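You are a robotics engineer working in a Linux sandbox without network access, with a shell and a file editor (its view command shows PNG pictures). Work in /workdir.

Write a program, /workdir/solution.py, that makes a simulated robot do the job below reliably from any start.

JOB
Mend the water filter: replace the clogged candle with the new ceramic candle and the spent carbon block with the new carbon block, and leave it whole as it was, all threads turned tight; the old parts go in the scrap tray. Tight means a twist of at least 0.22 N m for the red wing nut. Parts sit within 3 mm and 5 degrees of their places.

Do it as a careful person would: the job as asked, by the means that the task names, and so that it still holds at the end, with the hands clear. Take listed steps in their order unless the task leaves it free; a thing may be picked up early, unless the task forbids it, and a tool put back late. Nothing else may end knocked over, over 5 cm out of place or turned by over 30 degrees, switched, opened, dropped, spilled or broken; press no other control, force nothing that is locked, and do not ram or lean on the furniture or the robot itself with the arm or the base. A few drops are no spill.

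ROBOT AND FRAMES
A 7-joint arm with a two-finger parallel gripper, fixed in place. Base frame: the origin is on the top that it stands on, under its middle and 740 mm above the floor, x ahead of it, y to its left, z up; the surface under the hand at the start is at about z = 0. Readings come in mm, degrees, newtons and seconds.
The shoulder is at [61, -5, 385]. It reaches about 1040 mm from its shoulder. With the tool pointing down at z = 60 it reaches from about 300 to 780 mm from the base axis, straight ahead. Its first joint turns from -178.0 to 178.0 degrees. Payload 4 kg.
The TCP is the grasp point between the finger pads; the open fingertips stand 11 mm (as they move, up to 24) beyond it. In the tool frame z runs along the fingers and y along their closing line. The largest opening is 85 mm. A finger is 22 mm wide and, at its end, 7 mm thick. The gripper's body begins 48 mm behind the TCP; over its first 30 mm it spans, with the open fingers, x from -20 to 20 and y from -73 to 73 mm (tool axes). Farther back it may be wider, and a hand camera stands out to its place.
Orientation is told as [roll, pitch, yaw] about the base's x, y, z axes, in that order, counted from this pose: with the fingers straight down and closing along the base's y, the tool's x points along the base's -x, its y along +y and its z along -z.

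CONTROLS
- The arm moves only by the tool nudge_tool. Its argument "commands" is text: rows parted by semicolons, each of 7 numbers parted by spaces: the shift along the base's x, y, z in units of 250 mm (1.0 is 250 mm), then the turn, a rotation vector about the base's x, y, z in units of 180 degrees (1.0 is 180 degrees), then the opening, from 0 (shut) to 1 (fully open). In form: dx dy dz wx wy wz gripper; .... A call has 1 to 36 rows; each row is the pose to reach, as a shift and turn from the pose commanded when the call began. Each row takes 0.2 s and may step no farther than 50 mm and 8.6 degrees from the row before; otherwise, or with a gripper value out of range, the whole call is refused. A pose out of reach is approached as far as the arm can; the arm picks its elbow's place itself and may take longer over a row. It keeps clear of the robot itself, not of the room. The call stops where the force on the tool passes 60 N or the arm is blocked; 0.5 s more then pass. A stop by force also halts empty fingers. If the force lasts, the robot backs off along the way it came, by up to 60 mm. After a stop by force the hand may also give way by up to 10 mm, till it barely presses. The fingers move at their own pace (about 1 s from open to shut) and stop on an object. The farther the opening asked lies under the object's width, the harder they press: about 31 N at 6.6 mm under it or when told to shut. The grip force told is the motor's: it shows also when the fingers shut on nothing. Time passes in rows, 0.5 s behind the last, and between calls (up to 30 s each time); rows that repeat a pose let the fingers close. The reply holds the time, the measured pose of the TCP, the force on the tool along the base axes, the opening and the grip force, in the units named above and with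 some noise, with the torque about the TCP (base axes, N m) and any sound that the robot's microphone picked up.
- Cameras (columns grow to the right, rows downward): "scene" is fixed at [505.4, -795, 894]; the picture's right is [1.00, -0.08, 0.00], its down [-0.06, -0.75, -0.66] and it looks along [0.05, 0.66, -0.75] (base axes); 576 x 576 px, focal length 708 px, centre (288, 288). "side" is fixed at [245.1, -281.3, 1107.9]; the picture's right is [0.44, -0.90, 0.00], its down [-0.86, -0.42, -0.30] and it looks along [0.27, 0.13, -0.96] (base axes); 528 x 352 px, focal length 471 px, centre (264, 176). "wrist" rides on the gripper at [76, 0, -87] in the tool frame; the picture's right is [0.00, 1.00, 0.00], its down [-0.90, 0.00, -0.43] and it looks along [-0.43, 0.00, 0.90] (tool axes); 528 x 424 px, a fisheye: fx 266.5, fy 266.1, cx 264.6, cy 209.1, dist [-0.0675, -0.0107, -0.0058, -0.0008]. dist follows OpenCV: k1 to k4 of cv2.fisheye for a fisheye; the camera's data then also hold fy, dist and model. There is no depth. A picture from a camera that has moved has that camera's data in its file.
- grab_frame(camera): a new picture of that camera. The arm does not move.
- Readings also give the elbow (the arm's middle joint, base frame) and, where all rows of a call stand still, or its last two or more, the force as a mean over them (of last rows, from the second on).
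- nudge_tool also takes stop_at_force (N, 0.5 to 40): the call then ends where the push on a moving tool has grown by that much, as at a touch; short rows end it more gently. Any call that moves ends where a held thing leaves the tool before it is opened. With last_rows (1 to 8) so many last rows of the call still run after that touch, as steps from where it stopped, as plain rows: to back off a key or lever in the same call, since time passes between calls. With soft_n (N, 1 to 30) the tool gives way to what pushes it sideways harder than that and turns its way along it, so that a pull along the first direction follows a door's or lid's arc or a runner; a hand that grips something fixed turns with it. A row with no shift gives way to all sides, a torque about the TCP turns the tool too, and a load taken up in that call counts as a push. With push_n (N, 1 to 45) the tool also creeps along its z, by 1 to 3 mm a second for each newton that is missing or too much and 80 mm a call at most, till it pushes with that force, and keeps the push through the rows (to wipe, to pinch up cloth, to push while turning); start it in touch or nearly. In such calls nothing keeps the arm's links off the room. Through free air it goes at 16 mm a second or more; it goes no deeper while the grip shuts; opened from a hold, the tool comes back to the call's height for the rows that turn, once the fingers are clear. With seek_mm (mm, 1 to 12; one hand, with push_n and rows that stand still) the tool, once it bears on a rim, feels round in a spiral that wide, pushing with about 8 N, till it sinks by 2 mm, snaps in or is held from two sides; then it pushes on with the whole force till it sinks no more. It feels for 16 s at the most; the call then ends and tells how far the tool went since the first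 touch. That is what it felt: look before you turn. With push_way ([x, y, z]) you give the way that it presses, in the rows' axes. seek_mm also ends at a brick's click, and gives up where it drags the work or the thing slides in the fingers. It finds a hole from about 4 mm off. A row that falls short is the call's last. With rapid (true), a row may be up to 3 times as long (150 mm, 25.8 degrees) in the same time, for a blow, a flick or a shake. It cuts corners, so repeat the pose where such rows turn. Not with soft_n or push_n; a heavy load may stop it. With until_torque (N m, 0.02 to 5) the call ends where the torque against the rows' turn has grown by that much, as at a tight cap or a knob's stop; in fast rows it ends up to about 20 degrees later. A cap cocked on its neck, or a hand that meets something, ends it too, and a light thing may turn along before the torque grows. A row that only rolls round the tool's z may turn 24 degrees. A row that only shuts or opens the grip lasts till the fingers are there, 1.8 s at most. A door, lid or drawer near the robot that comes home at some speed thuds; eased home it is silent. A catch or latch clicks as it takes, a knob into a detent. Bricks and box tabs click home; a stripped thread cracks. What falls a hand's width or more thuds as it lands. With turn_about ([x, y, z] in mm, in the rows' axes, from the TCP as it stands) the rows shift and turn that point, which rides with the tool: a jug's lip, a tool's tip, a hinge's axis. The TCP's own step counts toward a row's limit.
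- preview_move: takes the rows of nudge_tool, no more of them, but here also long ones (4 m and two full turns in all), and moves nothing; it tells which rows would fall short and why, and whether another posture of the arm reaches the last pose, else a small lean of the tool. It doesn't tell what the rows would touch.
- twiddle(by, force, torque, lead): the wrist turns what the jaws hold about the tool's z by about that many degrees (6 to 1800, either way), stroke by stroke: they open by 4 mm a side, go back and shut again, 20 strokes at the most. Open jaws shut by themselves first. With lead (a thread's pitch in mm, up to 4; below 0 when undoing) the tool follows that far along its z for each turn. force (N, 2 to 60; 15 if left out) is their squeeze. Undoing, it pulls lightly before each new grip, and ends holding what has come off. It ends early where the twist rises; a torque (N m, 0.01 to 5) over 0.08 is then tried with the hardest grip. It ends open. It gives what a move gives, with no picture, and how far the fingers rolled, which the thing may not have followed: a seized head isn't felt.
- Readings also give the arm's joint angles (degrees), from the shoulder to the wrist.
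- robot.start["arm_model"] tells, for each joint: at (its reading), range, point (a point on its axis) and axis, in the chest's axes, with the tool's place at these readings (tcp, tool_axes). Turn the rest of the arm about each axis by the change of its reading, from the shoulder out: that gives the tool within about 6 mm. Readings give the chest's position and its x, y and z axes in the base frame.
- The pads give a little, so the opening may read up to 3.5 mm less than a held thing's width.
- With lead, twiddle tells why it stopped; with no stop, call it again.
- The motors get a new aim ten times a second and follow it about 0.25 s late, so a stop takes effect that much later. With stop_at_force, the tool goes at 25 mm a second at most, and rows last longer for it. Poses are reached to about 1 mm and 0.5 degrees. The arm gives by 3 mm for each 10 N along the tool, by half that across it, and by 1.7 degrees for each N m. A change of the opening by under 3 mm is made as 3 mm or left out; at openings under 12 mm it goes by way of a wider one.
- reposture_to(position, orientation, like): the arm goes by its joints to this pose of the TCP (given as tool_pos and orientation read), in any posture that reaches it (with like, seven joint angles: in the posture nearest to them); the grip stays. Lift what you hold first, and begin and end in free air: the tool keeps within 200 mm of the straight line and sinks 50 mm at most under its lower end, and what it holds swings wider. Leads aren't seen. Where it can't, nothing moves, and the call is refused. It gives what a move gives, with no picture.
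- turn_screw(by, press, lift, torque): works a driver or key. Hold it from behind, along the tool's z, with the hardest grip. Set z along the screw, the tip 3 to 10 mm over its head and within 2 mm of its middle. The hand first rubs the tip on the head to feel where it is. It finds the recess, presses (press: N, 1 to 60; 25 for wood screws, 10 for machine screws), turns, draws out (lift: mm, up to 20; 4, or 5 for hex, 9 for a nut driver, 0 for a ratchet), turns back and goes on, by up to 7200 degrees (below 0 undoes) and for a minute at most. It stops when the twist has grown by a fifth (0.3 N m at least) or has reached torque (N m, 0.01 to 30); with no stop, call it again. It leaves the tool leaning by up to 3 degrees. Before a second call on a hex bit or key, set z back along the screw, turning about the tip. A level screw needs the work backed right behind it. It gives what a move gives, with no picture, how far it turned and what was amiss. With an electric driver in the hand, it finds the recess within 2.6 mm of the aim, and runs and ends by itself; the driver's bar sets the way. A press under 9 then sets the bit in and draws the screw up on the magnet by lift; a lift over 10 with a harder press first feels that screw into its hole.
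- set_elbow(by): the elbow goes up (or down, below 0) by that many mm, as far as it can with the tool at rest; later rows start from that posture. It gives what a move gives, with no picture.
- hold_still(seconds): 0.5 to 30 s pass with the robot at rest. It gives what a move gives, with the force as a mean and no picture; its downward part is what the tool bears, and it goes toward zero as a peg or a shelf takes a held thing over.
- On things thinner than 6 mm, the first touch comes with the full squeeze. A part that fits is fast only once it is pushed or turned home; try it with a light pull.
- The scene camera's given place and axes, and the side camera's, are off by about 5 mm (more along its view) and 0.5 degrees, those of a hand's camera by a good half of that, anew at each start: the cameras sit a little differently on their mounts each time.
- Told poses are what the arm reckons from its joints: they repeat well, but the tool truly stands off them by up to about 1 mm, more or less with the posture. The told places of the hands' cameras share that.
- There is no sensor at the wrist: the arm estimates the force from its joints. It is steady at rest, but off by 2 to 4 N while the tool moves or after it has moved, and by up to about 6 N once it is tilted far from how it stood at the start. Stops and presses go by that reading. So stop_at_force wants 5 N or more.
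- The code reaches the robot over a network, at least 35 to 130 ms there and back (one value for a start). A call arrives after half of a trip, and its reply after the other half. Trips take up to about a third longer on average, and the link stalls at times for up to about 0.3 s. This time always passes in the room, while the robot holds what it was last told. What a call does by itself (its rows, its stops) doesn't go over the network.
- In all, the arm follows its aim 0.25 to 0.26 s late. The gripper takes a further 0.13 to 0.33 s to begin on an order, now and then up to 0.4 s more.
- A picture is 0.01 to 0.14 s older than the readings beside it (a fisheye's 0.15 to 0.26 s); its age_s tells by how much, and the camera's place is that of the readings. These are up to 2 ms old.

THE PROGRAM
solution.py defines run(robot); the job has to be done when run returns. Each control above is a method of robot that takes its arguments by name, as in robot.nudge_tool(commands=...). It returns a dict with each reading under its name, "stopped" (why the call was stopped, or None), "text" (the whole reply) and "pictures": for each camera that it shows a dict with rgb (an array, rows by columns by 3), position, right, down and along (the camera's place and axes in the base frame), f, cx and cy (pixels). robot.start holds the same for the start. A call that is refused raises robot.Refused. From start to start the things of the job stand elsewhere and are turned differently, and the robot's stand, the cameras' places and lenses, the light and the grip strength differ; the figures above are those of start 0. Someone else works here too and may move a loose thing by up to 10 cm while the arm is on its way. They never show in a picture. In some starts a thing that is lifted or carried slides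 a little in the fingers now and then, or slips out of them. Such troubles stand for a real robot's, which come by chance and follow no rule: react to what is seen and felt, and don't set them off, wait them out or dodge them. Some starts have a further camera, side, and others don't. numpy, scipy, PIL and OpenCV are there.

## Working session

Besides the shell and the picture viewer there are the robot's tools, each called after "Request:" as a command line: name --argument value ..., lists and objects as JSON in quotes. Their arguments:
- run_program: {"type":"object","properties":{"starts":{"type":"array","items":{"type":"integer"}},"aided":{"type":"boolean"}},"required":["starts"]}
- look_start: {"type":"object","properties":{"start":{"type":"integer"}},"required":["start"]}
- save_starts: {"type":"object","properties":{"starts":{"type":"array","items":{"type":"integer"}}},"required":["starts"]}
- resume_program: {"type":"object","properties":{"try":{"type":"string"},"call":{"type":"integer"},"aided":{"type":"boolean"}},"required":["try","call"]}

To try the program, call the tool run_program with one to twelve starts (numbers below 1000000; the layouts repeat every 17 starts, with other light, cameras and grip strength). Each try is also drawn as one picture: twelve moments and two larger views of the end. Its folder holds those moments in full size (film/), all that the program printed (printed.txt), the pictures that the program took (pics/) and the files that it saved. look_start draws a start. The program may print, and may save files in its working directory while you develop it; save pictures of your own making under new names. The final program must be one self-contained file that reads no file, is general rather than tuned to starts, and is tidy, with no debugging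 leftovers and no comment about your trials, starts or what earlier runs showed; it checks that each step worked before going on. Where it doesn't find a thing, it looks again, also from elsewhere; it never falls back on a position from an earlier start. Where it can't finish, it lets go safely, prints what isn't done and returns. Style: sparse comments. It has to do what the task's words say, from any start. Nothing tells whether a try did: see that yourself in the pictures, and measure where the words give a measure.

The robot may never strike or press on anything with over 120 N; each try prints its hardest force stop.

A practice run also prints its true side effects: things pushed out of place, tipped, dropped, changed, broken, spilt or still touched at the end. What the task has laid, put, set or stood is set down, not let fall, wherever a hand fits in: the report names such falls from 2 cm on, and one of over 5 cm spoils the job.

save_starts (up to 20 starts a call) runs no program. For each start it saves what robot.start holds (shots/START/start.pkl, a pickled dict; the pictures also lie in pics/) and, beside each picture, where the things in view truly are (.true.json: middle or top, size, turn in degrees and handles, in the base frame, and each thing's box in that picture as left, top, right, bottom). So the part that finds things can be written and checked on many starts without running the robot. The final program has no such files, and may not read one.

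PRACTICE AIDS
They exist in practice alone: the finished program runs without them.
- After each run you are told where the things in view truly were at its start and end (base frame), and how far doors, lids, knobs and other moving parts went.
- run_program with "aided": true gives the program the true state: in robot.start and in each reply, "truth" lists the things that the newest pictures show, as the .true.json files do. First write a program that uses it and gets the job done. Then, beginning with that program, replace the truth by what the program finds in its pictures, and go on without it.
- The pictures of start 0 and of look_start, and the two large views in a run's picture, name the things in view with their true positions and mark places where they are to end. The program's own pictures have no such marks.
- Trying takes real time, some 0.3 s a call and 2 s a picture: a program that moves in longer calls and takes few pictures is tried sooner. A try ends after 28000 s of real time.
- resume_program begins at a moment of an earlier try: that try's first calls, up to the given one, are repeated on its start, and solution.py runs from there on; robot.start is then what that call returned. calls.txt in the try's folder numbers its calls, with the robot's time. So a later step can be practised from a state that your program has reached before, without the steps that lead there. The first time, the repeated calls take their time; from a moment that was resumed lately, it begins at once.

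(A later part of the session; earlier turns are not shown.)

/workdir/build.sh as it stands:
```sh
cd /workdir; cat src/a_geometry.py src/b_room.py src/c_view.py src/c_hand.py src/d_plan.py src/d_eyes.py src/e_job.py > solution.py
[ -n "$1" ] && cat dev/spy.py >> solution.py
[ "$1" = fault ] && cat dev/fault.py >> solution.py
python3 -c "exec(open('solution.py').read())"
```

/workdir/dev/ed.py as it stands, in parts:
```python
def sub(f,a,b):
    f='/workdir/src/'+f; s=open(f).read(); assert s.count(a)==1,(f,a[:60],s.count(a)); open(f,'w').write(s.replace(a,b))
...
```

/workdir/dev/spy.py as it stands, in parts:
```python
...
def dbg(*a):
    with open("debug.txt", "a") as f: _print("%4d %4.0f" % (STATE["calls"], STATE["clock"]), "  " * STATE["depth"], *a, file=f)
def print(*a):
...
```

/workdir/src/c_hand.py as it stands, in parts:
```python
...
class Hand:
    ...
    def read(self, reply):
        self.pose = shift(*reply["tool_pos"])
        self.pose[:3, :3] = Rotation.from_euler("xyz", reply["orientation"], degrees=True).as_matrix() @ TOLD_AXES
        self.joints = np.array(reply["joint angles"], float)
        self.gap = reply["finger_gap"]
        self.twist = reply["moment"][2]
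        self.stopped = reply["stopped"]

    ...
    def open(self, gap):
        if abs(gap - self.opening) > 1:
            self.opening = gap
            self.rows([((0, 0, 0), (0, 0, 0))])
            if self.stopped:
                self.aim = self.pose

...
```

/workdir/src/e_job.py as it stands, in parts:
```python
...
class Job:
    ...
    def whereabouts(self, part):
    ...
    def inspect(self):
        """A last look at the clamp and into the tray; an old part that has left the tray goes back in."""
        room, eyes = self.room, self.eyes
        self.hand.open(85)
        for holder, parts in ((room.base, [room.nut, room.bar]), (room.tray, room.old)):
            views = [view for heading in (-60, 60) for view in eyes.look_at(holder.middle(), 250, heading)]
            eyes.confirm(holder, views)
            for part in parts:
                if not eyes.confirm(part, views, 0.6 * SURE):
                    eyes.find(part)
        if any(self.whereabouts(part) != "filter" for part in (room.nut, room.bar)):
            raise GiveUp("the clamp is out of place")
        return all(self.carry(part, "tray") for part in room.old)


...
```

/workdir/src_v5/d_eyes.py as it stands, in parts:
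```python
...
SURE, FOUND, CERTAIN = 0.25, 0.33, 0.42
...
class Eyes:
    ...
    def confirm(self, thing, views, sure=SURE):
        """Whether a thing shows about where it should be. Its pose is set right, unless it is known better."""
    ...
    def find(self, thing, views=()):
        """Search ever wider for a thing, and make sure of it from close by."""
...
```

Request:
run_program --starts '[240,241,242,243,244,245,246,247,248,249,250,251]'

```text
start 240: the program ran to its end; ended at 1095 s after 670 calls; force stops 0; side effects: none; picture: runs/030_start240/film.png
truly, at the start (base frame, mm): filter base middle [452.0, -273.0, 94.0], turned -27.0 degrees; new ceramic candle middle [294.0, -97.0, 55.0], turned 134.0 degrees; filter bell middle [391.0, -248.0, 98.0], turned -27.0 degrees; new carbon block middle [630.0, -166.0, 54.0], turned 167.0 degrees; filter bell middle [493.0, -301.0, 98.0], turned -27.0 degrees; clamp bar middle [442.0, -274.0, 163.0], turned -27.0 degrees; red wing nut middle [442.0, -274.0, 178.0], turned -27.0 degrees; clogged candle middle [391.0, -248.0, 85.0], turned -27.0 degrees; spent carbon block middle [493.0, -301.0, 84.0], turned -27.0 degrees; twin scrap top [721.0, -410.0, 4.0], turned -45.0 degrees; leaflet middle [434.0, 199.0, 133.0], turned -33.0 degrees
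truly, at the end (base frame, mm): filter base middle [452.0, -273.0, 94.0], turned -27.0 degrees; new ceramic candle middle [391.0, -248.0, 85.0], turned -8.0 degrees; filter bell middle [391.0, -248.0, 98.0], turned -27.0 degrees; new carbon block middle [493.0, -301.0, 84.0], turned 20.0 degrees; filter bell middle [492.0, -301.0, 97.0], turned -23.0 degrees; clamp bar middle [442.0, -274.0, 163.0], turned -27.0 degrees; red wing nut middle [442.0, -274.0, 178.0], turned -97.0 degrees; clogged candle middle [691.0, -378.0, 59.0], turned -14.0 degrees; spent carbon block middle [737.0, -424.0, 58.0], turned 90.0 degrees; twin scrap top [721.0, -410.0, 4.0], turned -45.0 degrees; scrap tray middle [721.0, -410.0, 18.0], turned -45.0 degrees
[670] The filter is mended.
sim 1095 s, real 1275 s

start 241: the program ran to its end; ended at 1057 s after 683 calls; force stops 0; side effects: none; picture: runs/030_start241/film.png
truly, at the start (base frame, mm): filter base middle [621.0, -186.0, 94.0], turned -36.0 degrees; new ceramic candle middle [442.0, -192.0, 55.0], turned 84.0 degrees; filter bell middle [564.0, -153.0, 98.0], turned -36.0 degrees; new carbon block middle [432.0, 121.0, 54.0], turned -74.0 degrees; filter bell middle [657.0, -220.0, 98.0], turned -36.0 degrees; clamp bar middle [610.0, -187.0, 163.0], turned -36.0 degrees; red wing nut middle [610.0, -187.0, 178.0], turned -36.0 degrees; clogged candle middle [564.0, -153.0, 85.0], turned -36.0 degrees; spent carbon block middle [657.0, -220.0, 84.0], turned -36.0 degrees; twin scrap top [792.0, -410.0, 4.0], turned -45.0 degrees
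truly, at the end (base frame, mm): filter base middle [621.0, -186.0, 94.0], turned -36.0 degrees; new ceramic candle middle [564.0, -153.0, 85.0], turned 108.0 degrees; filter bell middle [564.0, -153.0, 98.0], turned -36.0 degrees; new carbon block middle [657.0, -220.0, 84.0], turned 19.0 degrees; filter bell middle [657.0, -220.0, 97.0], turned -36.0 degrees; clamp bar middle [610.0, -186.0, 163.0], turned -36.0 degrees; red wing nut middle [610.0, -187.0, 178.0], turned -108.0 degrees; clogged candle middle [762.0, -378.0, 59.0], turned -15.0 degrees; spent carbon block middle [805.0, -460.0, 58.0], turned 75.0 degrees; twin scrap top [792.0, -410.0, 4.0], turned -45.0 degrees; scrap tray middle [792.0, -410.0, 18.0], turned -45.0 degrees
[683] The filter is mended.
sim 1057 s, real 1261 s

start 242: the program ran to its end; ended at 1038 s after 642 calls; force stops 0; side effects: none; picture: runs/030_start242/film.png
truly, at the start (base frame, mm): filter base middle [494.0, -206.0, 94.0], turned -67.0 degrees; new ceramic candle middle [596.0, 40.0, 55.0], turned 23.0 degrees; filter bell middle [463.0, -148.0, 98.0], turned -67.0 degrees; new carbon block middle [379.0, -27.0, 54.0], turned 76.0 degrees; filter bell middle [508.0, -253.0, 98.0], turned -67.0 degrees; clamp bar middle [485.0, -200.0, 163.0], turned -67.0 degrees; red wing nut middle [485.0, -200.0, 178.0], turned -67.0 degrees; clogged candle middle [463.0, -148.0, 85.0], turned -67.0 degrees; spent carbon block middle [508.0, -253.0, 84.0], turned -67.0 degrees; twin scrap top [757.0, -375.0, 4.0], turned -45.0 degrees
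truly, at the end (base frame, mm): filter base middle [494.0, -206.0, 94.0], turned -67.0 degrees; new ceramic candle middle [463.0, -148.0, 85.0], turned 16.0 degrees; filter bell middle [463.0, -148.0, 98.0], turned -66.0 degrees; new carbon block middle [507.0, -253.0, 84.0], turned 54.0 degrees; filter bell middle [508.0, -253.0, 97.0], turned -67.0 degrees; clamp bar middle [486.0, -201.0, 163.0], turned -67.0 degrees; red wing nut middle [485.0, -200.0, 178.0], turned -127.0 degrees; clogged candle middle [726.0, -343.0, 59.0], turned -75.0 degrees; spent carbon block middle [774.0, -390.0, 58.0], turned 75.0 degrees; twin scrap top [757.0, -375.0, 4.0], turned -45.0 degrees; scrap tray middle [757.0, -375.0, 18.0], turned -45.0 degrees
[642] The filter is mended.
sim 1038 s, real 1213 s

start 243: the program ran to its end; ended at 990 s after 638 calls; force stops 0; side effects: none; picture: runs/030_start243/film.png
truly, at the start (base frame, mm): filter base middle [608.0, -118.0, 94.0], turned -21.0 degrees; new ceramic candle middle [534.0, 108.0, 55.0], turned 123.0 degrees; filter bell middle [544.0, -100.0, 98.0], turned -21.0 degrees; new carbon block middle [382.0, -127.0, 54.0], turned 156.0 degrees; filter bell middle [650.0, -142.0, 98.0], turned -21.0 degrees; clamp bar middle [597.0, -121.0, 163.0], turned -21.0 degrees; red wing nut middle [597.0, -121.0, 178.0], turned -21.0 degrees; clogged candle middle [544.0, -100.0, 85.0], turned -21.0 degrees; spent carbon block middle [650.0, -142.0, 84.0], turned -21.0 degrees; twin scrap top [757.0, -375.0, 4.0], turned -45.0 degrees; leaflet middle [673.0, 217.0, 133.0], turned -35.0 degrees
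truly, at the end (base frame, mm): filter base middle [608.0, -118.0, 94.0], turned -21.0 degrees; new ceramic candle middle [544.0, -100.0, 85.0], turned 147.0 degrees; filter bell middle [545.0, -100.0, 98.0], turned -22.0 degrees; new carbon block middle [650.0, -142.0, 84.0], turned -165.0 degrees; filter bell middle [651.0, -142.0, 98.0], turned -22.0 degrees; clamp bar middle [598.0, -121.0, 163.0], turned -21.0 degrees; red wing nut middle [597.0, -121.0, 178.0], turned -85.0 degrees; clogged candle middle [725.0, -342.0, 59.0], turned -44.0 degrees; spent carbon block middle [773.0, -389.0, 58.0], turned 105.0 degrees; twin scrap top [757.0, -375.0, 4.0], turned -45.0 degrees; scrap tray middle [757.0, -375.0, 18.0], turned -45.0 degrees
[638] The filter is mended.
sim 990 s, real 1179 s

start 244: the program ran to its end; ended at 982 s after 665 calls; force stops 0; side effects: none; picture: runs/030_start244/film.png
truly, at the start (base frame, mm): filter base middle [408.0, -102.0, 94.0], turned -48.0 degrees; new ceramic candle middle [296.0, 157.0, 55.0], turned 168.0 degrees; filter bell middle [359.0, -58.0, 98.0], turned -48.0 degrees; new carbon block middle [244.0, 44.0, 54.0], turned -165.0 degrees; filter bell middle [435.0, -143.0, 98.0], turned -48.0 degrees; clamp bar middle [397.0, -100.0, 163.0], turned -48.0 degrees; red wing nut middle [397.0, -100.0, 178.0], turned -48.0 degrees; clogged candle middle [359.0, -58.0, 85.0], turned -48.0 degrees; spent carbon block middle [435.0, -143.0, 84.0], turned -48.0 degrees; twin scrap top [651.0, -269.0, 4.0], turned -45.0 degrees
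truly, at the end (base frame, mm): filter base middle [408.0, -102.0, 94.0], turned -48.0 degrees; new ceramic candle middle [359.0, -58.0, 85.0], turned 120.0 degrees; filter bell middle [359.0, -58.0, 98.0], turned -48.0 degrees; new carbon block middle [435.0, -143.0, 84.0], turned 176.0 degrees; filter bell middle [435.0, -143.0, 97.0], turned -49.0 degrees; clamp bar middle [397.0, -101.0, 163.0], turned -49.0 degrees; red wing nut middle [397.0, -100.0, 178.0], turned -108.0 degrees; clogged candle middle [620.0, -237.0, 59.0], turned -59.0 degrees; spent carbon block middle [684.0, -300.0, 58.0], turned -60.0 degrees; twin scrap top [651.0, -269.0, 4.0], turned -45.0 degrees; scrap tray middle [651.0, -269.0, 18.0], turned -45.0 degrees
[663] The filter is mended.
sim 982 s, real 1178 s

start 245: the program ran to its end; ended at 1044 s after 657 calls; force stops 0; side effects: none; picture: runs/030_start245/film.png
truly, at the start (base frame, mm): filter base middle [289.0, -276.0, 94.0], turned -16.0 degrees; new ceramic candle middle [190.0, -108.0, 20.0], turned -91.0 degrees; filter bell middle [224.0, -264.0, 98.0], turned -16.0 degrees; new carbon block middle [454.0, -105.0, 54.0], turned 19.0 degrees; filter bell middle [333.0, -296.0, 98.0], turned -16.0 degrees; clamp bar middle [279.0, -280.0, 163.0], turned -16.0 degrees; red wing nut middle [279.0, -280.0, 178.0], turned -16.0 degrees; clogged candle middle [224.0, -264.0, 85.0], turned -16.0 degrees; spent carbon block middle [333.0, -296.0, 84.0], turned -16.0 degrees; twin scrap top [615.0, -375.0, 4.0], turned -45.0 degrees
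truly, at the end (base frame, mm): filter base middle [289.0, -276.0, 94.0], turned -16.0 degrees; new ceramic candle middle [224.0, -264.0, 85.0], turned -29.0 degrees; filter bell middle [224.0, -264.0, 98.0], turned -20.0 degrees; new carbon block middle [334.0, -295.0, 84.0], turned -137.0 degrees; filter bell middle [334.0, -295.0, 97.0], turned -16.0 degrees; clamp bar middle [279.0, -280.0, 163.0], turned -16.0 degrees; red wing nut middle [279.0, -280.0, 178.0], turned -75.0 degrees; clogged candle middle [584.0, -342.0, 59.0], turned -1.0 degrees; spent carbon block middle [631.0, -389.0, 58.0], turned 90.0 degrees; twin scrap top [615.0, -375.0, 4.0], turned -45.0 degrees; scrap tray middle [615.0, -375.0, 18.0], turned -45.0 degrees
[657] Stopped: the clamp is out of place. Not done: check the result.
sim 1044 s, real 1230 s

start 246: the program ran to its end; ended at 1069 s after 669 calls; force stops 0; side effects: none; picture: runs/030_start246/film.png
truly, at the start (base frame, mm): filter base middle [430.0, -263.0, 94.0], turned -59.0 degrees; new ceramic candle middle [349.0, -36.0, 55.0], turned 96.0 degrees; filter bell middle [390.0, -210.0, 98.0], turned -59.0 degrees; new carbon block middle [284.0, 46.0, 54.0], turned -4.0 degrees; filter bell middle [449.0, -307.0, 98.0], turned -59.0 degrees; clamp bar middle [420.0, -259.0, 163.0], turned -59.0 degrees; red wing nut middle [420.0, -259.0, 178.0], turned -59.0 degrees; clogged candle middle [390.0, -210.0, 85.0], turned -59.0 degrees; spent carbon block middle [449.0, -307.0, 84.0], turned -59.0 degrees; twin scrap top [686.0, -445.0, 4.0], turned -45.0 degrees
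truly, at the end (base frame, mm): filter base middle [430.0, -263.0, 94.0], turned -59.0 degrees; new ceramic candle middle [390.0, -210.0, 85.0], turned 68.0 degrees; filter bell middle [391.0, -210.0, 98.0], turned -59.0 degrees; new carbon block middle [449.0, -308.0, 84.0], turned -33.0 degrees; filter bell middle [449.0, -308.0, 97.0], turned -58.0 degrees; clamp bar middle [420.0, -259.0, 163.0], turned -59.0 degrees; red wing nut middle [420.0, -259.0, 178.0], turned -117.0 degrees; clogged candle middle [655.0, -413.0, 59.0], turned -60.0 degrees; spent carbon block middle [682.0, -479.0, 58.0], turned 60.0 degrees; twin scrap top [686.0, -445.0, 4.0], turned -45.0 degrees; scrap tray middle [686.0, -445.0, 18.0], turned -45.0 degrees
[669] The filter is mended.
sim 1069 s, real 1218 s

start 247: the program ran to its end; ended at 1032 s after 668 calls; force stops 0; side effects: none; picture: runs/030_start247/film.png
truly, at the start (base frame, mm): filter base middle [602.0, -131.0, 94.0], turned -42.0 degrees; new ceramic candle middle [464.0, 34.0, 55.0], turned -78.0 degrees; filter bell middle [550.0, -91.0, 98.0], turned -42.0 degrees; new carbon block middle [269.0, 73.0, 54.0], turned -68.0 degrees; filter bell middle [634.0, -168.0, 98.0], turned -42.0 degrees; clamp bar middle [592.0, -130.0, 163.0], turned -42.0 degrees; red wing nut middle [592.0, -130.0, 178.0], turned -42.0 degrees; clogged candle middle [550.0, -91.0, 85.0], turned -42.0 degrees; spent carbon block middle [634.0, -168.0, 84.0], turned -42.0 degrees; twin scrap top [757.0, -375.0, 4.0], turned -45.0 degrees
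truly, at the end (base frame, mm): filter base middle [602.0, -131.0, 94.0], turned -43.0 degrees; new ceramic candle middle [549.0, -91.0, 85.0], turned -97.0 degrees; filter bell middle [550.0, -92.0, 98.0], turned -42.0 degrees; new carbon block middle [634.0, -168.0, 84.0], turned -80.0 degrees; filter bell middle [634.0, -169.0, 97.0], turned -42.0 degrees; clamp bar middle [592.0, -130.0, 163.0], turned -43.0 degrees; red wing nut middle [592.0, -130.0, 178.0], turned -115.0 degrees; clogged candle middle [726.0, -342.0, 59.0], turned -59.0 degrees; spent carbon block middle [773.0, -388.0, 58.0], turned 75.0 degrees; twin scrap top [757.0, -375.0, 4.0], turned -45.0 degrees; scrap tray middle [757.0, -375.0, 18.0], turned -45.0 degrees
[667] The filter is mended.
sim 1032 s, real 1214 s

start 248: the program ran to its end; ended at 1361 s after 800 calls; force stops 0; side effects: none; picture: runs/030_start248/film.png
truly, at the start (base frame, mm): filter base middle [684.0, -229.0, 94.0], turned 101.0 degrees; new ceramic candle middle [782.0, -567.0, 55.0], turned -72.0 degrees; filter bell middle [703.0, -292.0, 98.0], turned 101.0 degrees; new carbon block middle [893.0, -419.0, 54.0], turned -97.0 degrees; filter bell middle [681.0, -180.0, 98.0], turned 101.0 degrees; clamp bar middle [692.0, -236.0, 163.0], turned 101.0 degrees; red wing nut middle [692.0, -236.0, 178.0], turned 101.0 degrees; clogged candle middle [703.0, -292.0, 85.0], turned 101.0 degrees; spent carbon block middle [681.0, -180.0, 84.0], turned 101.0 degrees; twin scrap top [375.0, 21.0, 4.0], turned 135.0 degrees
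truly, at the end (base frame, mm): filter base middle [684.0, -229.0, 94.0], turned 101.0 degrees; new ceramic candle middle [703.0, -292.0, 85.0], turned -163.0 degrees; filter bell middle [703.0, -292.0, 98.0], turned 96.0 degrees; new carbon block middle [681.0, -180.0, 84.0], turned 133.0 degrees; filter bell middle [682.0, -180.0, 98.0], turned 101.0 degrees; clamp bar middle [692.0, -236.0, 163.0], turned 101.0 degrees; red wing nut middle [692.0, -236.0, 178.0], turned 47.0 degrees; clogged candle middle [405.0, -11.0, 59.0], turned 89.0 degrees; spent carbon block middle [343.0, 51.0, 58.0], turned 135.0 degrees; twin scrap top [375.0, 21.0, 4.0], turned 135.0 degrees; scrap tray middle [375.0, 21.0, 18.0], turned 135.0 degrees
[799] The filter is mended.
sim 1361 s, real 1452 s

start 249: the program ran to its end; ended at 1211 s after 760 calls; force stops 0; side effects: none; picture: runs/030_start249/film.png
truly, at the start (base frame, mm): filter base middle [495.0, -221.0, 94.0], turned -59.0 degrees; new ceramic candle middle [413.0, 46.0, 55.0], turned 103.0 degrees; filter bell middle [456.0, -167.0, 98.0], turned -59.0 degrees; new carbon block middle [509.0, 41.0, 54.0], turned 30.0 degrees; filter bell middle [514.0, -265.0, 98.0], turned -59.0 degrees; clamp bar middle [485.0, -216.0, 163.0], turned -59.0 degrees; red wing nut middle [485.0, -216.0, 178.0], turned -59.0 degrees; clogged candle middle [456.0, -167.0, 85.0], turned -59.0 degrees; spent carbon block middle [514.0, -265.0, 84.0], turned -59.0 degrees; twin scrap top [721.0, -410.0, 4.0], turned -45.0 degrees; leaflet middle [591.0, 217.0, 133.0], turned -51.0 degrees
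truly, at the end (base frame, mm): filter base middle [495.0, -221.0, 94.0], turned -59.0 degrees; new ceramic candle middle [456.0, -167.0, 85.0], turned 60.0 degrees; filter bell middle [456.0, -167.0, 98.0], turned -55.0 degrees; new carbon block middle [514.0, -265.0, 84.0], turned 118.0 degrees; filter bell middle [514.0, -266.0, 97.0], turned -107.0 degrees; clamp bar middle [485.0, -217.0, 163.0], turned -59.0 degrees; red wing nut middle [485.0, -216.0, 178.0], turned -118.0 degrees; clogged candle middle [691.0, -379.0, 59.0], turned -56.0 degrees; spent carbon block middle [739.0, -425.0, 58.0], turned 75.0 degrees; twin scrap top [722.0, -411.0, 4.0], turned -45.0 degrees; scrap tray middle [722.0, -411.0, 18.0], turned -45.0 degrees
[760] The filter is mended.
sim 1211 s, real 1361 s

start 250: the program ran to its end; ended at 1059 s after 667 calls; force stops 0; side effects: none; picture: runs/030_start250/film.png
truly, at the start (base frame, mm): filter base middle [447.0, -164.0, 94.0], turned -41.0 degrees; new ceramic candle middle [248.0, 8.0, 55.0], turned 77.0 degrees; filter bell middle [393.0, -126.0, 98.0], turned -41.0 degrees; new carbon block middle [210.0, 106.0, 54.0], turned -139.0 degrees; filter bell middle [480.0, -201.0, 98.0], turned -41.0 degrees; clamp bar middle [436.0, -163.0, 163.0], turned -41.0 degrees; red wing nut middle [436.0, -163.0, 178.0], turned -41.0 degrees; clogged candle middle [393.0, -126.0, 85.0], turned -41.0 degrees; spent carbon block middle [480.0, -201.0, 84.0], turned -41.0 degrees; twin scrap top [651.0, -410.0, 4.0], turned -45.0 degrees; leaflet middle [482.0, 196.0, 133.0], turned -44.0 degrees
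truly, at the end (base frame, mm): filter base middle [447.0, -164.0, 94.0], turned -41.0 degrees; new ceramic candle middle [393.0, -126.0, 85.0], turned 170.0 degrees; filter bell middle [393.0, -126.0, 98.0], turned -41.0 degrees; new carbon block middle [480.0, -201.0, 84.0], turned -168.0 degrees; filter bell middle [479.0, -201.0, 98.0], turned -38.0 degrees; clamp bar middle [437.0, -164.0, 163.0], turned -41.0 degrees; red wing nut middle [436.0, -163.0, 178.0], turned -96.0 degrees; clogged candle middle [619.0, -378.0, 59.0], turned -56.0 degrees; spent carbon block middle [683.0, -441.0, 58.0], turned 58.0 degrees; twin scrap top [651.0, -410.0, 4.0], turned -45.0 degrees; scrap tray middle [651.0, -410.0, 18.0], turned -45.0 degrees
[667] The filter is mended.
sim 1059 s, real 1195 s

start 251: the program ran to its end; ended at 1012 s after 657 calls; force stops 0; side effects: none; picture: runs/030_start251/film.png
truly, at the start (base frame, mm): filter base middle [432.0, -96.0, 94.0], turned -22.0 degrees; new ceramic candle middle [154.0, 56.0, 55.0], turned 129.0 degrees; filter bell middle [369.0, -77.0, 98.0], turned -22.0 degrees; new carbon block middle [306.0, 103.0, 54.0], turned -123.0 degrees; filter bell middle [475.0, -120.0, 98.0], turned -22.0 degrees; clamp bar middle [422.0, -98.0, 163.0], turned -22.0 degrees; red wing nut middle [422.0, -98.0, 178.0], turned -22.0 degrees; clogged candle middle [369.0, -77.0, 85.0], turned -22.0 degrees; spent carbon block middle [475.0, -120.0, 84.0], turned -22.0 degrees; twin scrap top [615.0, -375.0, 4.0], turned -45.0 degrees
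truly, at the end (base frame, mm): filter base middle [432.0, -96.0, 94.0], turned -22.0 degrees; new ceramic candle middle [368.0, -77.0, 85.0], turned 152.0 degrees; filter bell middle [369.0, -78.0, 98.0], turned -22.0 degrees; new carbon block middle [475.0, -120.0, 84.0], turned -70.0 degrees; filter bell middle [474.0, -120.0, 97.0], turned -21.0 degrees; clamp bar middle [422.0, -99.0, 163.0], turned -22.0 degrees; red wing nut middle [422.0, -99.0, 178.0], turned -77.0 degrees; clogged candle middle [584.0, -343.0, 59.0], turned -59.0 degrees; spent carbon block middle [648.0, -405.0, 58.0], turned 45.0 degrees; twin scrap top [615.0, -375.0, 4.0], turned -45.0 degrees; scrap tray middle [615.0, -375.0, 18.0], turned -45.0 degrees
[656] The filter is mended.
sim 1012 s, real 1152 s
```

```bash
cd /workdir && tail -32 runs/030_start245/debug.txt | cut -c1-200; grep -H "Setback\|!!\|REFUSED" runs/030_start*/debug.txt | cut -c6-170 | sed 's/debug.txt//'
```

```text
 575  931    careful_stroke 180.00 False nut z 169.00 hand z 195.40 twist -0.06 gap 16.3
 585  945      mean_twist 0.14
 587  947      turn_nut -10.00 True nut z 169.00 hand z 196.00 twist 0.15 gap 16.3
 588  948      turn_nut -10.00 True nut z 169.00 hand z 195.90 twist 0.13 gap 16.3
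 589  949      turn_nut -10.00 True nut z 169.00 hand z 195.90 twist 0.12 gap 16.3
 590  950      turn_nut -10.00 True nut z 169.00 hand z 195.70 twist 0.12 gap 16.3
 591  951      turn_nut -10.00 True nut z 169.00 hand z 195.70 twist 0.10 gap 16.3
 592  952      turn_nut -10.00 True nut z 169.00 hand z 195.60 twist 0.27 gap 16.3
 593  953      turn_nut -10.00 True nut z 169.00 hand z 195.70 twist 0.23 gap 16.3
 594  954      turn_nut -10.00 True nut z 169.00 hand z 196.30 twist 0.07 gap 16.1
 595  955      turn_nut -10.00 True nut z 169.00 hand z 196.50 twist 0.14 gap 15.2
 596  956      turn_nut -10.00 True nut z 169.00 hand z 196.60 twist 0.49 gap 15.2
 597  957      turn_nut -10.00 True nut z 169.00 hand z 196.60 twist 0.59 gap 15.2
 605  966      mean_twist 0.32
 606  967      turn_nut -10.00 True nut z 169.00 hand z 196.70 twist 0.64 gap 15.2
 614  975      mean_twist 0.25
 615  976      turn_nut -10.00 True nut z 169.00 hand z 196.70 twist 0.80 gap 15.2
 623  985      mean_twist 0.46
 624  986      turn_nut -10.00 True nut z 169.00 hand z 196.70 twist 0.99 gap 15.2
 632  994      mean_twist 0.55
 641 1005      mean_twist 0.11
 641 1005    careful_stroke 180.00 True nut z 169.00 hand z 196.70 twist 0.12 gap 52.0
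 642 1007  -> True
 642 1007  inspect
 649 1024    confirm filter base True 0.56 shift [-0.1, 0.4] 
 649 1024    confirm wing nut True 0.29 shift [2.2, 2.8] 
 649 1024    confirm clamp bar True 0.72 shift [0.3, 0.5] 
 656 1042    confirm scrap tray True 0.49 shift [0.2, 0.3] 
 656 1042    confirm clogged candle True 0.75 shift [-0.9, 0.3] 
 656 1042    confirm spent carbon block True 0.69 shift [-0.6, 0.1] 
 656 1042  get_clear
 657 1044  Stopped: the clamp is out of place. Not done: check the result.
030_start240/: 265  497  Setback: the new candle slipped out.
030_start244/:  46  104      REFUSED reposture_to {'position': [184.3689771697994, 212.97576515092123, 201.54482671904336], 'orientation': [1.27222187258540
030_start244/:  64  143      REFUSED reposture_to {'position': [158.59455102864518, 135.47266338207652, 200.54482671904336], 'orientation': [1.2722218725854
030_start247/:  53  151      REFUSED reposture_to {'position': [172.08469599087636, 155.999604768793, 200.54482671904336], 'orientation': [0.0, 30.000000000
030_start248/:  74  189    REFUSED reposture_to {'position': [647.2432545182604, -398.919826357204, 168.90018607275383], 'orientation': [1.2722218725854067e
030_start248/: 384  673  Setback: the new carbon block slipped out.
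030_start248/: 496  844  Setback: the clamp bar slipped out.
030_start249/: 380  638  Setback: the carbon block's bell slipped out.
030_start250/: 159  347  Setback: the clamp bar slipped out.
030_start251/:  40  100      REFUSED reposture_to {'position': [120.21859289089106, 112.89302208727483, 236.54482671904336], 'orientation': [6.3611093629270
```

```bash
cd /workdir && python3 - <<'EOF'
exec(open('dev/ed.py').read())
sub('e_job.py','''        for holder, parts in ((room.base, [room.nut, room.bar]), (room.tray, room.old)):
''','''        for holder, place, parts in ((room.base, "filter", [room.nut, room.bar]), (room.tray, "tray", room.old)):
''')
sub('e_job.py','''                if not eyes.confirm(part, views, 0.6 * SURE):
                    eyes.find(part)
        if any''','''                if not eyes.confirm(part, views, 0.6 * SURE) or self.whereabouts(part) != place:
                    eyes.find(part)
        if any''')
EOF
sh build.sh dev; grep -A12 "slipped" runs/030_start249/debug.txt | cut -c1-170 | head -30; grep -B3 -A1 "slipped" runs/030_start2{40,48,50}/debug.txt -h | cut -c1-170; ls runs/030_start245
```

```text
 380  638  Setback: the carbon block's bell slipped out.
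 380  638  get_clear
 382  640  find carbon block's bell
 389  661    guesses carbon block's bell 2 [531.8, -426.8, 29.9]90 [529.0, -388.7, 29.9]90 [591.3, -359.2, 0.0]
 389  661    examine carbon block's bell [531.8, -426.8, 29.9]90
 400  681    -> (0.50,[531.7, -426.7, 29.9]90) [515.3, -333.8, 150.5]1 
 400  681  -> None [531.7, -426.7, 29.9]90 
 400  681  carry carbon block's bell filter
 400  681    plan carbon block's bell filter ((hold50,[545.7, -409.7, 37.9],[442.5, -525.2, 29.9]90),table)
 404  694      confirm carbon block's bell True 0.51 shift [0.1, -0.1] 
 404  694    check carbon block's bell 0.28 [531.8, -426.8, 29.9]90 
 409  700    confirm carbon block's bell True 0.45 shift [0.0, 0.0] 
 414  706    check_load 0.00 [532.2, -427.1, 84.6]90  grip [22.0, -0.0, 8.3]90
 259  489      confirm new candle True 0.63 shift [1.0, 0.6] 
 259  489    check new candle 1.12 [293.5, -96.9, 0.0] 
 263  493    confirm new candle True 0.63 shift [0.0, -0.3] 
 265  497  Setback: the new candle slipped out.
 265  497  get_clear
--
 375  662      confirm new carbon block True 0.69 shift [0.4, -0.7] 
 375  662    check new carbon block 0.83 [660.1, 38.9, 0.0] 
 380  667    confirm new carbon block True 0.65 shift [-0.1, -0.1] 
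 384  673  Setback: the new carbon block slipped out.
 384  673  get_clear
--
 490  837      confirm clamp bar True 0.85 shift [-0.4, 0.2] 
 490  837    check clamp bar 0.47 [540.2, 120.4, 0.0] 
 494  841    confirm clamp bar True 0.85 shift [0.3, -0.1] 
 496  844  Setback: the clamp bar slipped out.
 496  844  get_clear
--
 153  340      confirm clamp bar True 0.72 shift [-0.3, -0.0] 
 153  340    check clamp bar 0.00 [435.9, -163.5, 157.0] 
 157  344    confirm clamp bar True 0.77 shift [-0.0, 0.0] 
 159  347  Setback: the clamp bar slipped out.
 159  347  get_clear
calls.log
calls.txt
debug.txt
film
film.png
log.jsonl
pics
printed.txt
solution.py
```

Request:
resume_program --try "030_start245" --call 0

```text
refused: call: 1 to 657 in that try
```

```bash
cd /workdir && sh build.sh fault && echo ok
```

```text
ok
```

Request:
run_program --starts '[141,142,143,144,145,146,147,148,149,150]' --aided true

```text
start 141: the program ran to its end; ended at 2184 s after 1082 calls; force stops 0; side effects: twin old was dropped, not set down; twin bell was dropped, not set down; twin bell was dropped, not set down; picture: runs/031_start141/film.png
truly, at the start (base frame, mm): filter base middle [608.0, -118.0, 94.0], turned -21.0 degrees; new ceramic candle middle [534.0, 108.0, 55.0], turned 123.0 degrees; filter bell middle [544.0, -100.0, 98.0], turned -21.0 degrees; new carbon block middle [382.0, -127.0, 54.0], turned 156.0 degrees; filter bell middle [650.0, -142.0, 98.0], turned -21.0 degrees; clamp bar middle [597.0, -121.0, 163.0], turned -21.0 degrees; red wing nut middle [597.0, -121.0, 178.0], turned -21.0 degrees; clogged candle middle [544.0, -100.0, 85.0], turned -21.0 degrees; spent carbon block middle [650.0, -142.0, 84.0], turned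 -21.0 degrees; twin scrap top [757.0, -375.0, 4.0], turned -45.0 degrees
truly, at the end (base frame, mm): filter base middle [608.0, -118.0, 94.0], turned -21.0 degrees; new ceramic candle middle [544.0, -100.0, 85.0], turned 138.0 degrees; filter bell middle [544.0, -101.0, 98.0], turned 34.0 degrees; new carbon block middle [651.0, -142.0, 84.0], turned -162.0 degrees; filter bell middle [651.0, -142.0, 98.0], turned -160.0 degrees; clamp bar middle [598.0, -122.0, 163.0], turned -22.0 degrees; red wing nut middle [565.0, -345.0, 8.0], turned 31.0 degrees; clogged candle middle [746.0, -359.0, 59.0], turned 170.0 degrees; spent carbon block middle [771.0, -427.0, 58.0], turned 92.0 degrees; twin scrap top [759.0, -377.0, 4.0], turned -45.0 degrees; leaflet middle [673.0, 218.0, 133.0], turned -35.0 degrees; scrap tray middle [759.0, -377.0, 18.0], turned -45.0 degrees
[460] Stopped: it went wrong too often at take off the wing nut.
[1076] Lost: ['wing nut']
sim 2184 s, real 2058 s

start 142: the program ran to its end; ended at 1827 s after 861 calls; force stops 0; side effects: twin old was dropped, not set down; twin bell was dropped, not set down; twin bridge was dropped, not set down; twin new was dropped, not set down; picture: runs/031_start142/film.png
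truly, at the start (base frame, mm): filter base middle [408.0, -102.0, 94.0], turned -48.0 degrees; new ceramic candle middle [296.0, 157.0, 55.0], turned 168.0 degrees; filter bell middle [359.0, -58.0, 98.0], turned -48.0 degrees; new carbon block middle [244.0, 44.0, 54.0], turned -165.0 degrees; filter bell middle [435.0, -143.0, 98.0], turned -48.0 degrees; clamp bar middle [397.0, -100.0, 163.0], turned -48.0 degrees; red wing nut middle [397.0, -100.0, 178.0], turned -48.0 degrees; clogged candle middle [359.0, -58.0, 85.0], turned -48.0 degrees; spent carbon block middle [435.0, -143.0, 84.0], turned -48.0 degrees; twin scrap top [651.0, -269.0, 4.0], turned -45.0 degrees; leaflet middle [535.0, 332.0, 133.0], turned -55.0 degrees
truly, at the end (base frame, mm): filter base middle [408.0, -102.0, 94.0], turned -48.0 degrees; new ceramic candle middle [359.0, -58.0, 85.0], turned 121.0 degrees; filter bell middle [359.0, -58.0, 98.0], turned -48.0 degrees; new carbon block middle [435.0, -143.0, 84.0], turned 45.0 degrees; filter bell middle [435.0, -143.0, 98.0], turned 0.0 degrees; clamp bar middle [397.0, -101.0, 163.0], turned -48.0 degrees; red wing nut middle [88.0, -118.0, 9.0], turned -72.0 degrees; clogged candle middle [620.0, -239.0, 24.0], turned -161.0 degrees; spent carbon block middle [701.0, -298.0, 58.0], turned 30.0 degrees; twin scrap top [651.0, -268.0, 4.0], turned -45.0 degrees
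[855] Stopped: the wing nut cannot be reached at put back the wing nut.
[857] Lost: ['wing nut']
sim 1827 s, real 1713 s

start 143: the program ran to its end; ended at 1671 s after 955 calls; force stops 0; side effects: none; picture: runs/031_start143/film.png
truly, at the start (base frame, mm): filter base middle [289.0, -276.0, 94.0], turned -16.0 degrees; new ceramic candle middle [190.0, -108.0, 20.0], turned -91.0 degrees; filter bell middle [224.0, -264.0, 98.0], turned -16.0 degrees; new carbon block middle [454.0, -105.0, 54.0], turned 19.0 degrees; filter bell middle [333.0, -296.0, 98.0], turned -16.0 degrees; clamp bar middle [279.0, -280.0, 163.0], turned -16.0 degrees; red wing nut middle [279.0, -280.0, 178.0], turned -16.0 degrees; clogged candle middle [224.0, -264.0, 85.0], turned -16.0 degrees; spent carbon block middle [333.0, -296.0, 84.0], turned -16.0 degrees; twin scrap top [615.0, -375.0, 4.0], turned -45.0 degrees
truly, at the end (base frame, mm): filter base middle [289.0, -276.0, 94.0], turned -16.0 degrees; new ceramic candle middle [224.0, -264.0, 85.0], turned -31.0 degrees; filter bell middle [224.0, -265.0, 98.0], turned -89.0 degrees; new carbon block middle [333.0, -295.0, 84.0], turned 138.0 degrees; filter bell middle [334.0, -296.0, 97.0], turned 136.0 degrees; clamp bar middle [279.0, -280.0, 163.0], turned -16.0 degrees; red wing nut middle [279.0, -280.0, 178.0], turned -93.0 degrees; clogged candle middle [585.0, -340.0, 59.0], turned -5.0 degrees; spent carbon block middle [635.0, -391.0, 58.0], turned 73.0 degrees; twin scrap top [621.0, -374.0, 4.0], turned -46.0 degrees; scrap tray middle [621.0, -374.0, 18.0], turned -46.0 degrees
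[955] Lost: []
sim 1671 s, real 1690 s

start 144: the program ran to its end; ended at 1414 s after 749 calls; force stops 0; side effects: twin bell was dropped, not set down; twin bell was dropped, not set down; twin new was dropped, not set down; twin old was dropped, not set down; picture: runs/031_start144/film.png
truly, at the start (base frame, mm): filter base middle [430.0, -263.0, 94.0], turned -59.0 degrees; new ceramic candle middle [349.0, -36.0, 55.0], turned 96.0 degrees; filter bell middle [390.0, -210.0, 98.0], turned -59.0 degrees; new carbon block middle [284.0, 46.0, 54.0], turned -4.0 degrees; filter bell middle [449.0, -307.0, 98.0], turned -59.0 degrees; clamp bar middle [420.0, -259.0, 163.0], turned -59.0 degrees; red wing nut middle [420.0, -259.0, 178.0], turned -59.0 degrees; clogged candle middle [390.0, -210.0, 85.0], turned -59.0 degrees; spent carbon block middle [449.0, -307.0, 84.0], turned -59.0 degrees; twin scrap top [686.0, -445.0, 4.0], turned -45.0 degrees
truly, at the end (base frame, mm): filter base middle [430.0, -263.0, 94.0], turned -59.0 degrees; new ceramic candle middle [391.0, -210.0, 85.0], turned 77.0 degrees; filter bell middle [391.0, -210.0, 98.0], turned -67.0 degrees; new carbon block middle [449.0, -307.0, 84.0], turned -86.0 degrees; filter bell middle [449.0, -307.0, 98.0], turned -171.0 degrees; clamp bar middle [420.0, -259.0, 163.0], turned -59.0 degrees; red wing nut middle [428.0, -231.0, 38.0], turned 76.0 degrees; clogged candle middle [652.0, -414.0, 59.0], turned -60.0 degrees; spent carbon block middle [696.0, -396.0, 24.0], turned 40.0 degrees; twin scrap top [686.0, -445.0, 4.0], turned -45.0 degrees; scrap tray middle [686.0, -445.0, 18.0], turned -45.0 degrees
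[748] Stopped: the wing nut cannot be reached at put back the wing nut.
[749] Lost: ['wing nut']
sim 1414 s, real 1338 s

start 145: the program ran to its end; ended at 619 s after 299 calls; force stops 0; side effects: none; picture: runs/031_start145/film.png
truly, at the start (base frame, mm): filter base middle [602.0, -131.0, 94.0], turned -42.0 degrees; new ceramic candle middle [464.0, 34.0, 55.0], turned -78.0 degrees; filter bell middle [550.0, -91.0, 98.0], turned -42.0 degrees; new carbon block middle [269.0, 73.0, 54.0], turned -68.0 degrees; filter bell middle [634.0, -168.0, 98.0], turned -42.0 degrees; clamp bar middle [592.0, -130.0, 163.0], turned -42.0 degrees; red wing nut middle [592.0, -130.0, 178.0], turned -42.0 degrees; clogged candle middle [550.0, -91.0, 85.0], turned -42.0 degrees; spent carbon block middle [634.0, -168.0, 84.0], turned -42.0 degrees; twin scrap top [757.0, -375.0, 4.0], turned -45.0 degrees; leaflet middle [559.0, 317.0, 133.0], turned -41.0 degrees
truly, at the end (base frame, mm): filter base middle [602.0, -131.0, 94.0], turned -42.0 degrees; new ceramic candle middle [464.0, 34.0, 55.0], turned -78.0 degrees; filter bell middle [420.0, -320.0, 68.0], turned -75.0 degrees; new carbon block middle [269.0, 73.0, 54.0], turned -68.0 degrees; filter bell middle [520.0, -441.0, 68.0], turned -75.0 degrees; clamp bar middle [523.0, -219.0, 6.0], turned -31.0 degrees; red wing nut middle [490.0, -188.0, 15.0], turned -131.0 degrees; clogged candle middle [726.0, -343.0, 59.0], turned -60.0 degrees; spent carbon block middle [773.0, -389.0, 58.0], turned 75.0 degrees; twin scrap top [757.0, -375.0, 4.0], turned -45.0 degrees; scrap tray middle [757.0, -375.0, 18.0], turned -45.0 degrees
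[156] Stopped: the wing nut cannot be reached at take off the wing nut.
[299] Lost: ['wing nut']
sim 619 s, real 687 s

start 146: the program ran to its end; ended at 933 s after 438 calls; force stops 0; side effects: twin old was dropped, not set down; picture: runs/031_start146/film.png
truly, at the start (base frame, mm): filter base middle [684.0, -229.0, 94.0], turned 101.0 degrees; new ceramic candle middle [782.0, -567.0, 55.0], turned -72.0 degrees; filter bell middle [703.0, -292.0, 98.0], turned 101.0 degrees; new carbon block middle [893.0, -419.0, 54.0], turned -97.0 degrees; filter bell middle [681.0, -180.0, 98.0], turned 101.0 degrees; clamp bar middle [692.0, -236.0, 163.0], turned 101.0 degrees; red wing nut middle [692.0, -236.0, 178.0], turned 101.0 degrees; clogged candle middle [703.0, -292.0, 85.0], turned 101.0 degrees; spent carbon block middle [681.0, -180.0, 84.0], turned 101.0 degrees; twin scrap top [375.0, 21.0, 4.0], turned 135.0 degrees; scrap tray middle [375.0, 21.0, 18.0], turned 135.0 degrees
truly, at the end (base frame, mm): filter base middle [684.0, -229.0, 94.0], turned 101.0 degrees; new ceramic candle middle [500.0, -240.0, 55.0], turned 168.0 degrees; filter bell middle [600.0, 100.0, 68.0], turned 135.0 degrees; new carbon block middle [340.0, -239.0, 54.0], turned 77.0 degrees; filter bell middle [500.0, -120.0, 68.0], turned 106.0 degrees; clamp bar middle [674.0, -86.0, 24.0], turned 152.0 degrees; red wing nut middle [749.0, -128.0, 9.0], turned 41.0 degrees; clogged candle middle [407.0, -8.0, 59.0], turned 60.0 degrees; spent carbon block middle [131.0, 17.0, 20.0], turned 2.0 degrees; twin scrap top [375.0, 22.0, 4.0], turned 135.0 degrees; scrap tray middle [375.0, 22.0, 18.0], turned 135.0 degrees
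[279] Stopped: the wing nut cannot be reached at take off the wing nut.
[437] Stopped: the spent carbon block cannot be reached at scrap the spent carbon block.
[438] Lost: ['wing nut', 'spent carbon block']
sim 933 s, real 969 s

start 147: the program ran to its end; ended at 2213 s after 1148 calls; force stops 0; side effects: none; picture: runs/031_start147/film.png
truly, at the start (base frame, mm): filter base middle [495.0, -221.0, 94.0], turned -59.0 degrees; new ceramic candle middle [413.0, 46.0, 55.0], turned 103.0 degrees; filter bell middle [456.0, -167.0, 98.0], turned -59.0 degrees; new carbon block middle [509.0, 41.0, 54.0], turned 30.0 degrees; filter bell middle [514.0, -265.0, 98.0], turned -59.0 degrees; clamp bar middle [485.0, -216.0, 163.0], turned -59.0 degrees; red wing nut middle [485.0, -216.0, 178.0], turned -59.0 degrees; clogged candle middle [456.0, -167.0, 85.0], turned -59.0 degrees; spent carbon block middle [514.0, -265.0, 84.0], turned -59.0 degrees; twin scrap top [721.0, -410.0, 4.0], turned -45.0 degrees; leaflet middle [591.0, 217.0, 133.0], turned -51.0 degrees
truly, at the end (base frame, mm): filter base middle [495.0, -221.0, 94.0], turned -59.0 degrees; new ceramic candle middle [456.0, -167.0, 85.0], turned -22.0 degrees; filter bell middle [456.0, -168.0, 98.0], turned -58.0 degrees; new carbon block middle [514.0, -266.0, 84.0], turned 120.0 degrees; filter bell middle [514.0, -266.0, 98.0], turned -60.0 degrees; clamp bar middle [485.0, -217.0, 163.0], turned -59.0 degrees; red wing nut middle [485.0, -216.0, 178.0], turned -109.0 degrees; clogged candle middle [691.0, -379.0, 59.0], turned -60.0 degrees; spent carbon block middle [753.0, -440.0, 58.0], turned 16.0 degrees; twin scrap top [721.0, -410.0, 4.0], turned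 -45.0 degrees; scrap tray middle [721.0, -410.0, 18.0], turned -45.0 degrees
[1147] Lost: []
sim 2213 s, real 2143 s

start 148: the program ran to its end; ended at 1352 s after 769 calls; force stops 0; side effects: twin old was dropped, not set down; picture: runs/031_start148/film.png
truly, at the start (base frame, mm): filter base middle [447.0, -164.0, 94.0], turned -41.0 degrees; new ceramic candle middle [248.0, 8.0, 55.0], turned 77.0 degrees; filter bell middle [393.0, -126.0, 98.0], turned -41.0 degrees; new carbon block middle [210.0, 106.0, 54.0], turned -139.0 degrees; filter bell middle [480.0, -201.0, 98.0], turned -41.0 degrees; clamp bar middle [436.0, -163.0, 163.0], turned -41.0 degrees; red wing nut middle [436.0, -163.0, 178.0], turned -41.0 degrees; clogged candle middle [393.0, -126.0, 85.0], turned -41.0 degrees; spent carbon block middle [480.0, -201.0, 84.0], turned -41.0 degrees; twin scrap top [651.0, -410.0, 4.0], turned -45.0 degrees
truly, at the end (base frame, mm): filter base middle [447.0, -164.0, 94.0], turned -41.0 degrees; new ceramic candle middle [393.0, -125.0, 85.0], turned 171.0 degrees; filter bell middle [394.0, -125.0, 98.0], turned -54.0 degrees; new carbon block middle [479.0, -201.0, 84.0], turned -177.0 degrees; filter bell middle [479.0, -201.0, 97.0], turned -37.0 degrees; clamp bar middle [437.0, -164.0, 163.0], turned -41.0 degrees; red wing nut middle [436.0, -163.0, 178.0], turned -96.0 degrees; clogged candle middle [621.0, -381.0, 59.0], turned -59.0 degrees; spent carbon block middle [683.0, -464.0, 24.0], turned -64.0 degrees; twin scrap top [653.0, -413.0, 4.0], turned -45.0 degrees; scrap tray middle [653.0, -413.0, 18.0], turned -45.0 degrees
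[769] Lost: []
sim 1352 s, real 1397 s

start 149: the program ran to its end; ended at 3218 s after 1465 calls; force stops 1, the hardest at 60 N; side effects: none; picture: runs/031_start149/film.png
truly, at the start (base frame, mm): filter base middle [432.0, -96.0, 94.0], turned -22.0 degrees; new ceramic candle middle [154.0, 56.0, 55.0], turned 129.0 degrees; filter bell middle [369.0, -77.0, 98.0], turned -22.0 degrees; new carbon block middle [306.0, 103.0, 54.0], turned -123.0 degrees; filter bell middle [475.0, -120.0, 98.0], turned -22.0 degrees; clamp bar middle [422.0, -98.0, 163.0], turned -22.0 degrees; red wing nut middle [422.0, -98.0, 178.0], turned -22.0 degrees; clogged candle middle [369.0, -77.0, 85.0], turned -22.0 degrees; spent carbon block middle [475.0, -120.0, 84.0], turned -22.0 degrees; twin scrap top [615.0, -375.0, 4.0], turned -45.0 degrees
truly, at the end (base frame, mm): filter base middle [432.0, -96.0, 94.0], turned -22.0 degrees; new ceramic candle middle [368.0, -77.0, 85.0], turned 152.0 degrees; filter bell middle [369.0, -77.0, 98.0], turned -66.0 degrees; new carbon block middle [461.0, -22.0, 20.0], turned 67.0 degrees; filter bell middle [475.0, -120.0, 98.0], turned -22.0 degrees; clamp bar middle [422.0, -98.0, 163.0], turned -22.0 degrees; red wing nut middle [422.0, -98.0, 185.0], turned -20.0 degrees; clogged candle middle [638.0, -390.0, 59.0], turned 101.0 degrees; spent carbon block middle [590.0, -344.0, 58.0], turned -76.0 degrees; twin scrap top [621.0, -376.0, 4.0], turned -45.0 degrees; leaflet middle [413.0, 264.0, 133.0], turned -45.0 degrees; scrap tray middle [621.0, -376.0, 18.0], turned -45.0 degrees
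[744] Stopped: it went wrong too often at fit the new carbon block.
[1464] Lost: ['new carbon block']
sim 3218 s, real 2820 s

start 150: the program ran to its end; ended at 2422 s after 1155 calls; force stops 0; side effects: none; picture: runs/031_start150/film.png
truly, at the start (base frame, mm): filter base middle [434.0, -183.0, 94.0], turned -50.0 degrees; new ceramic candle middle [446.0, 30.0, 55.0], turned -74.0 degrees; filter bell middle [387.0, -137.0, 98.0], turned -50.0 degrees; new carbon block middle [258.0, -66.0, 54.0], turned 41.0 degrees; filter bell middle [460.0, -224.0, 98.0], turned -50.0 degrees; clamp bar middle [424.0, -181.0, 163.0], turned -50.0 degrees; red wing nut middle [424.0, -181.0, 178.0], turned -50.0 degrees; clogged candle middle [387.0, -137.0, 85.0], turned -50.0 degrees; spent carbon block middle [460.0, -224.0, 84.0], turned -50.0 degrees; twin scrap top [686.0, -375.0, 4.0], turned -45.0 degrees; leaflet middle [467.0, 309.0, 133.0], turned -37.0 degrees
truly, at the end (base frame, mm): filter base middle [434.0, -183.0, 94.0], turned -50.0 degrees; new ceramic candle middle [386.0, -137.0, 85.0], turned -98.0 degrees; filter bell middle [387.0, -137.0, 98.0], turned -14.0 degrees; new carbon block middle [460.0, -224.0, 84.0], turned 141.0 degrees; filter bell middle [460.0, -224.0, 98.0], turned 130.0 degrees; clamp bar middle [424.0, -181.0, 163.0], turned -50.0 degrees; red wing nut middle [551.0, -63.0, 8.0], turned 81.0 degrees; clogged candle middle [717.0, -408.0, 59.0], turned -32.0 degrees; spent carbon block middle [657.0, -344.0, 58.0], turned -59.0 degrees; twin scrap top [688.0, -377.0, 4.0], turned -44.0 degrees; leaflet middle [482.0, 345.0, 133.0], turned -28.0 degrees; scrap tray middle [688.0, -377.0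, 18.0], turned -44.0 degrees
[1153] Stopped: it went wrong too often at put back the wing nut.
[1155] Lost: ['wing nut']
sim 2422 s, real 2236 s
```

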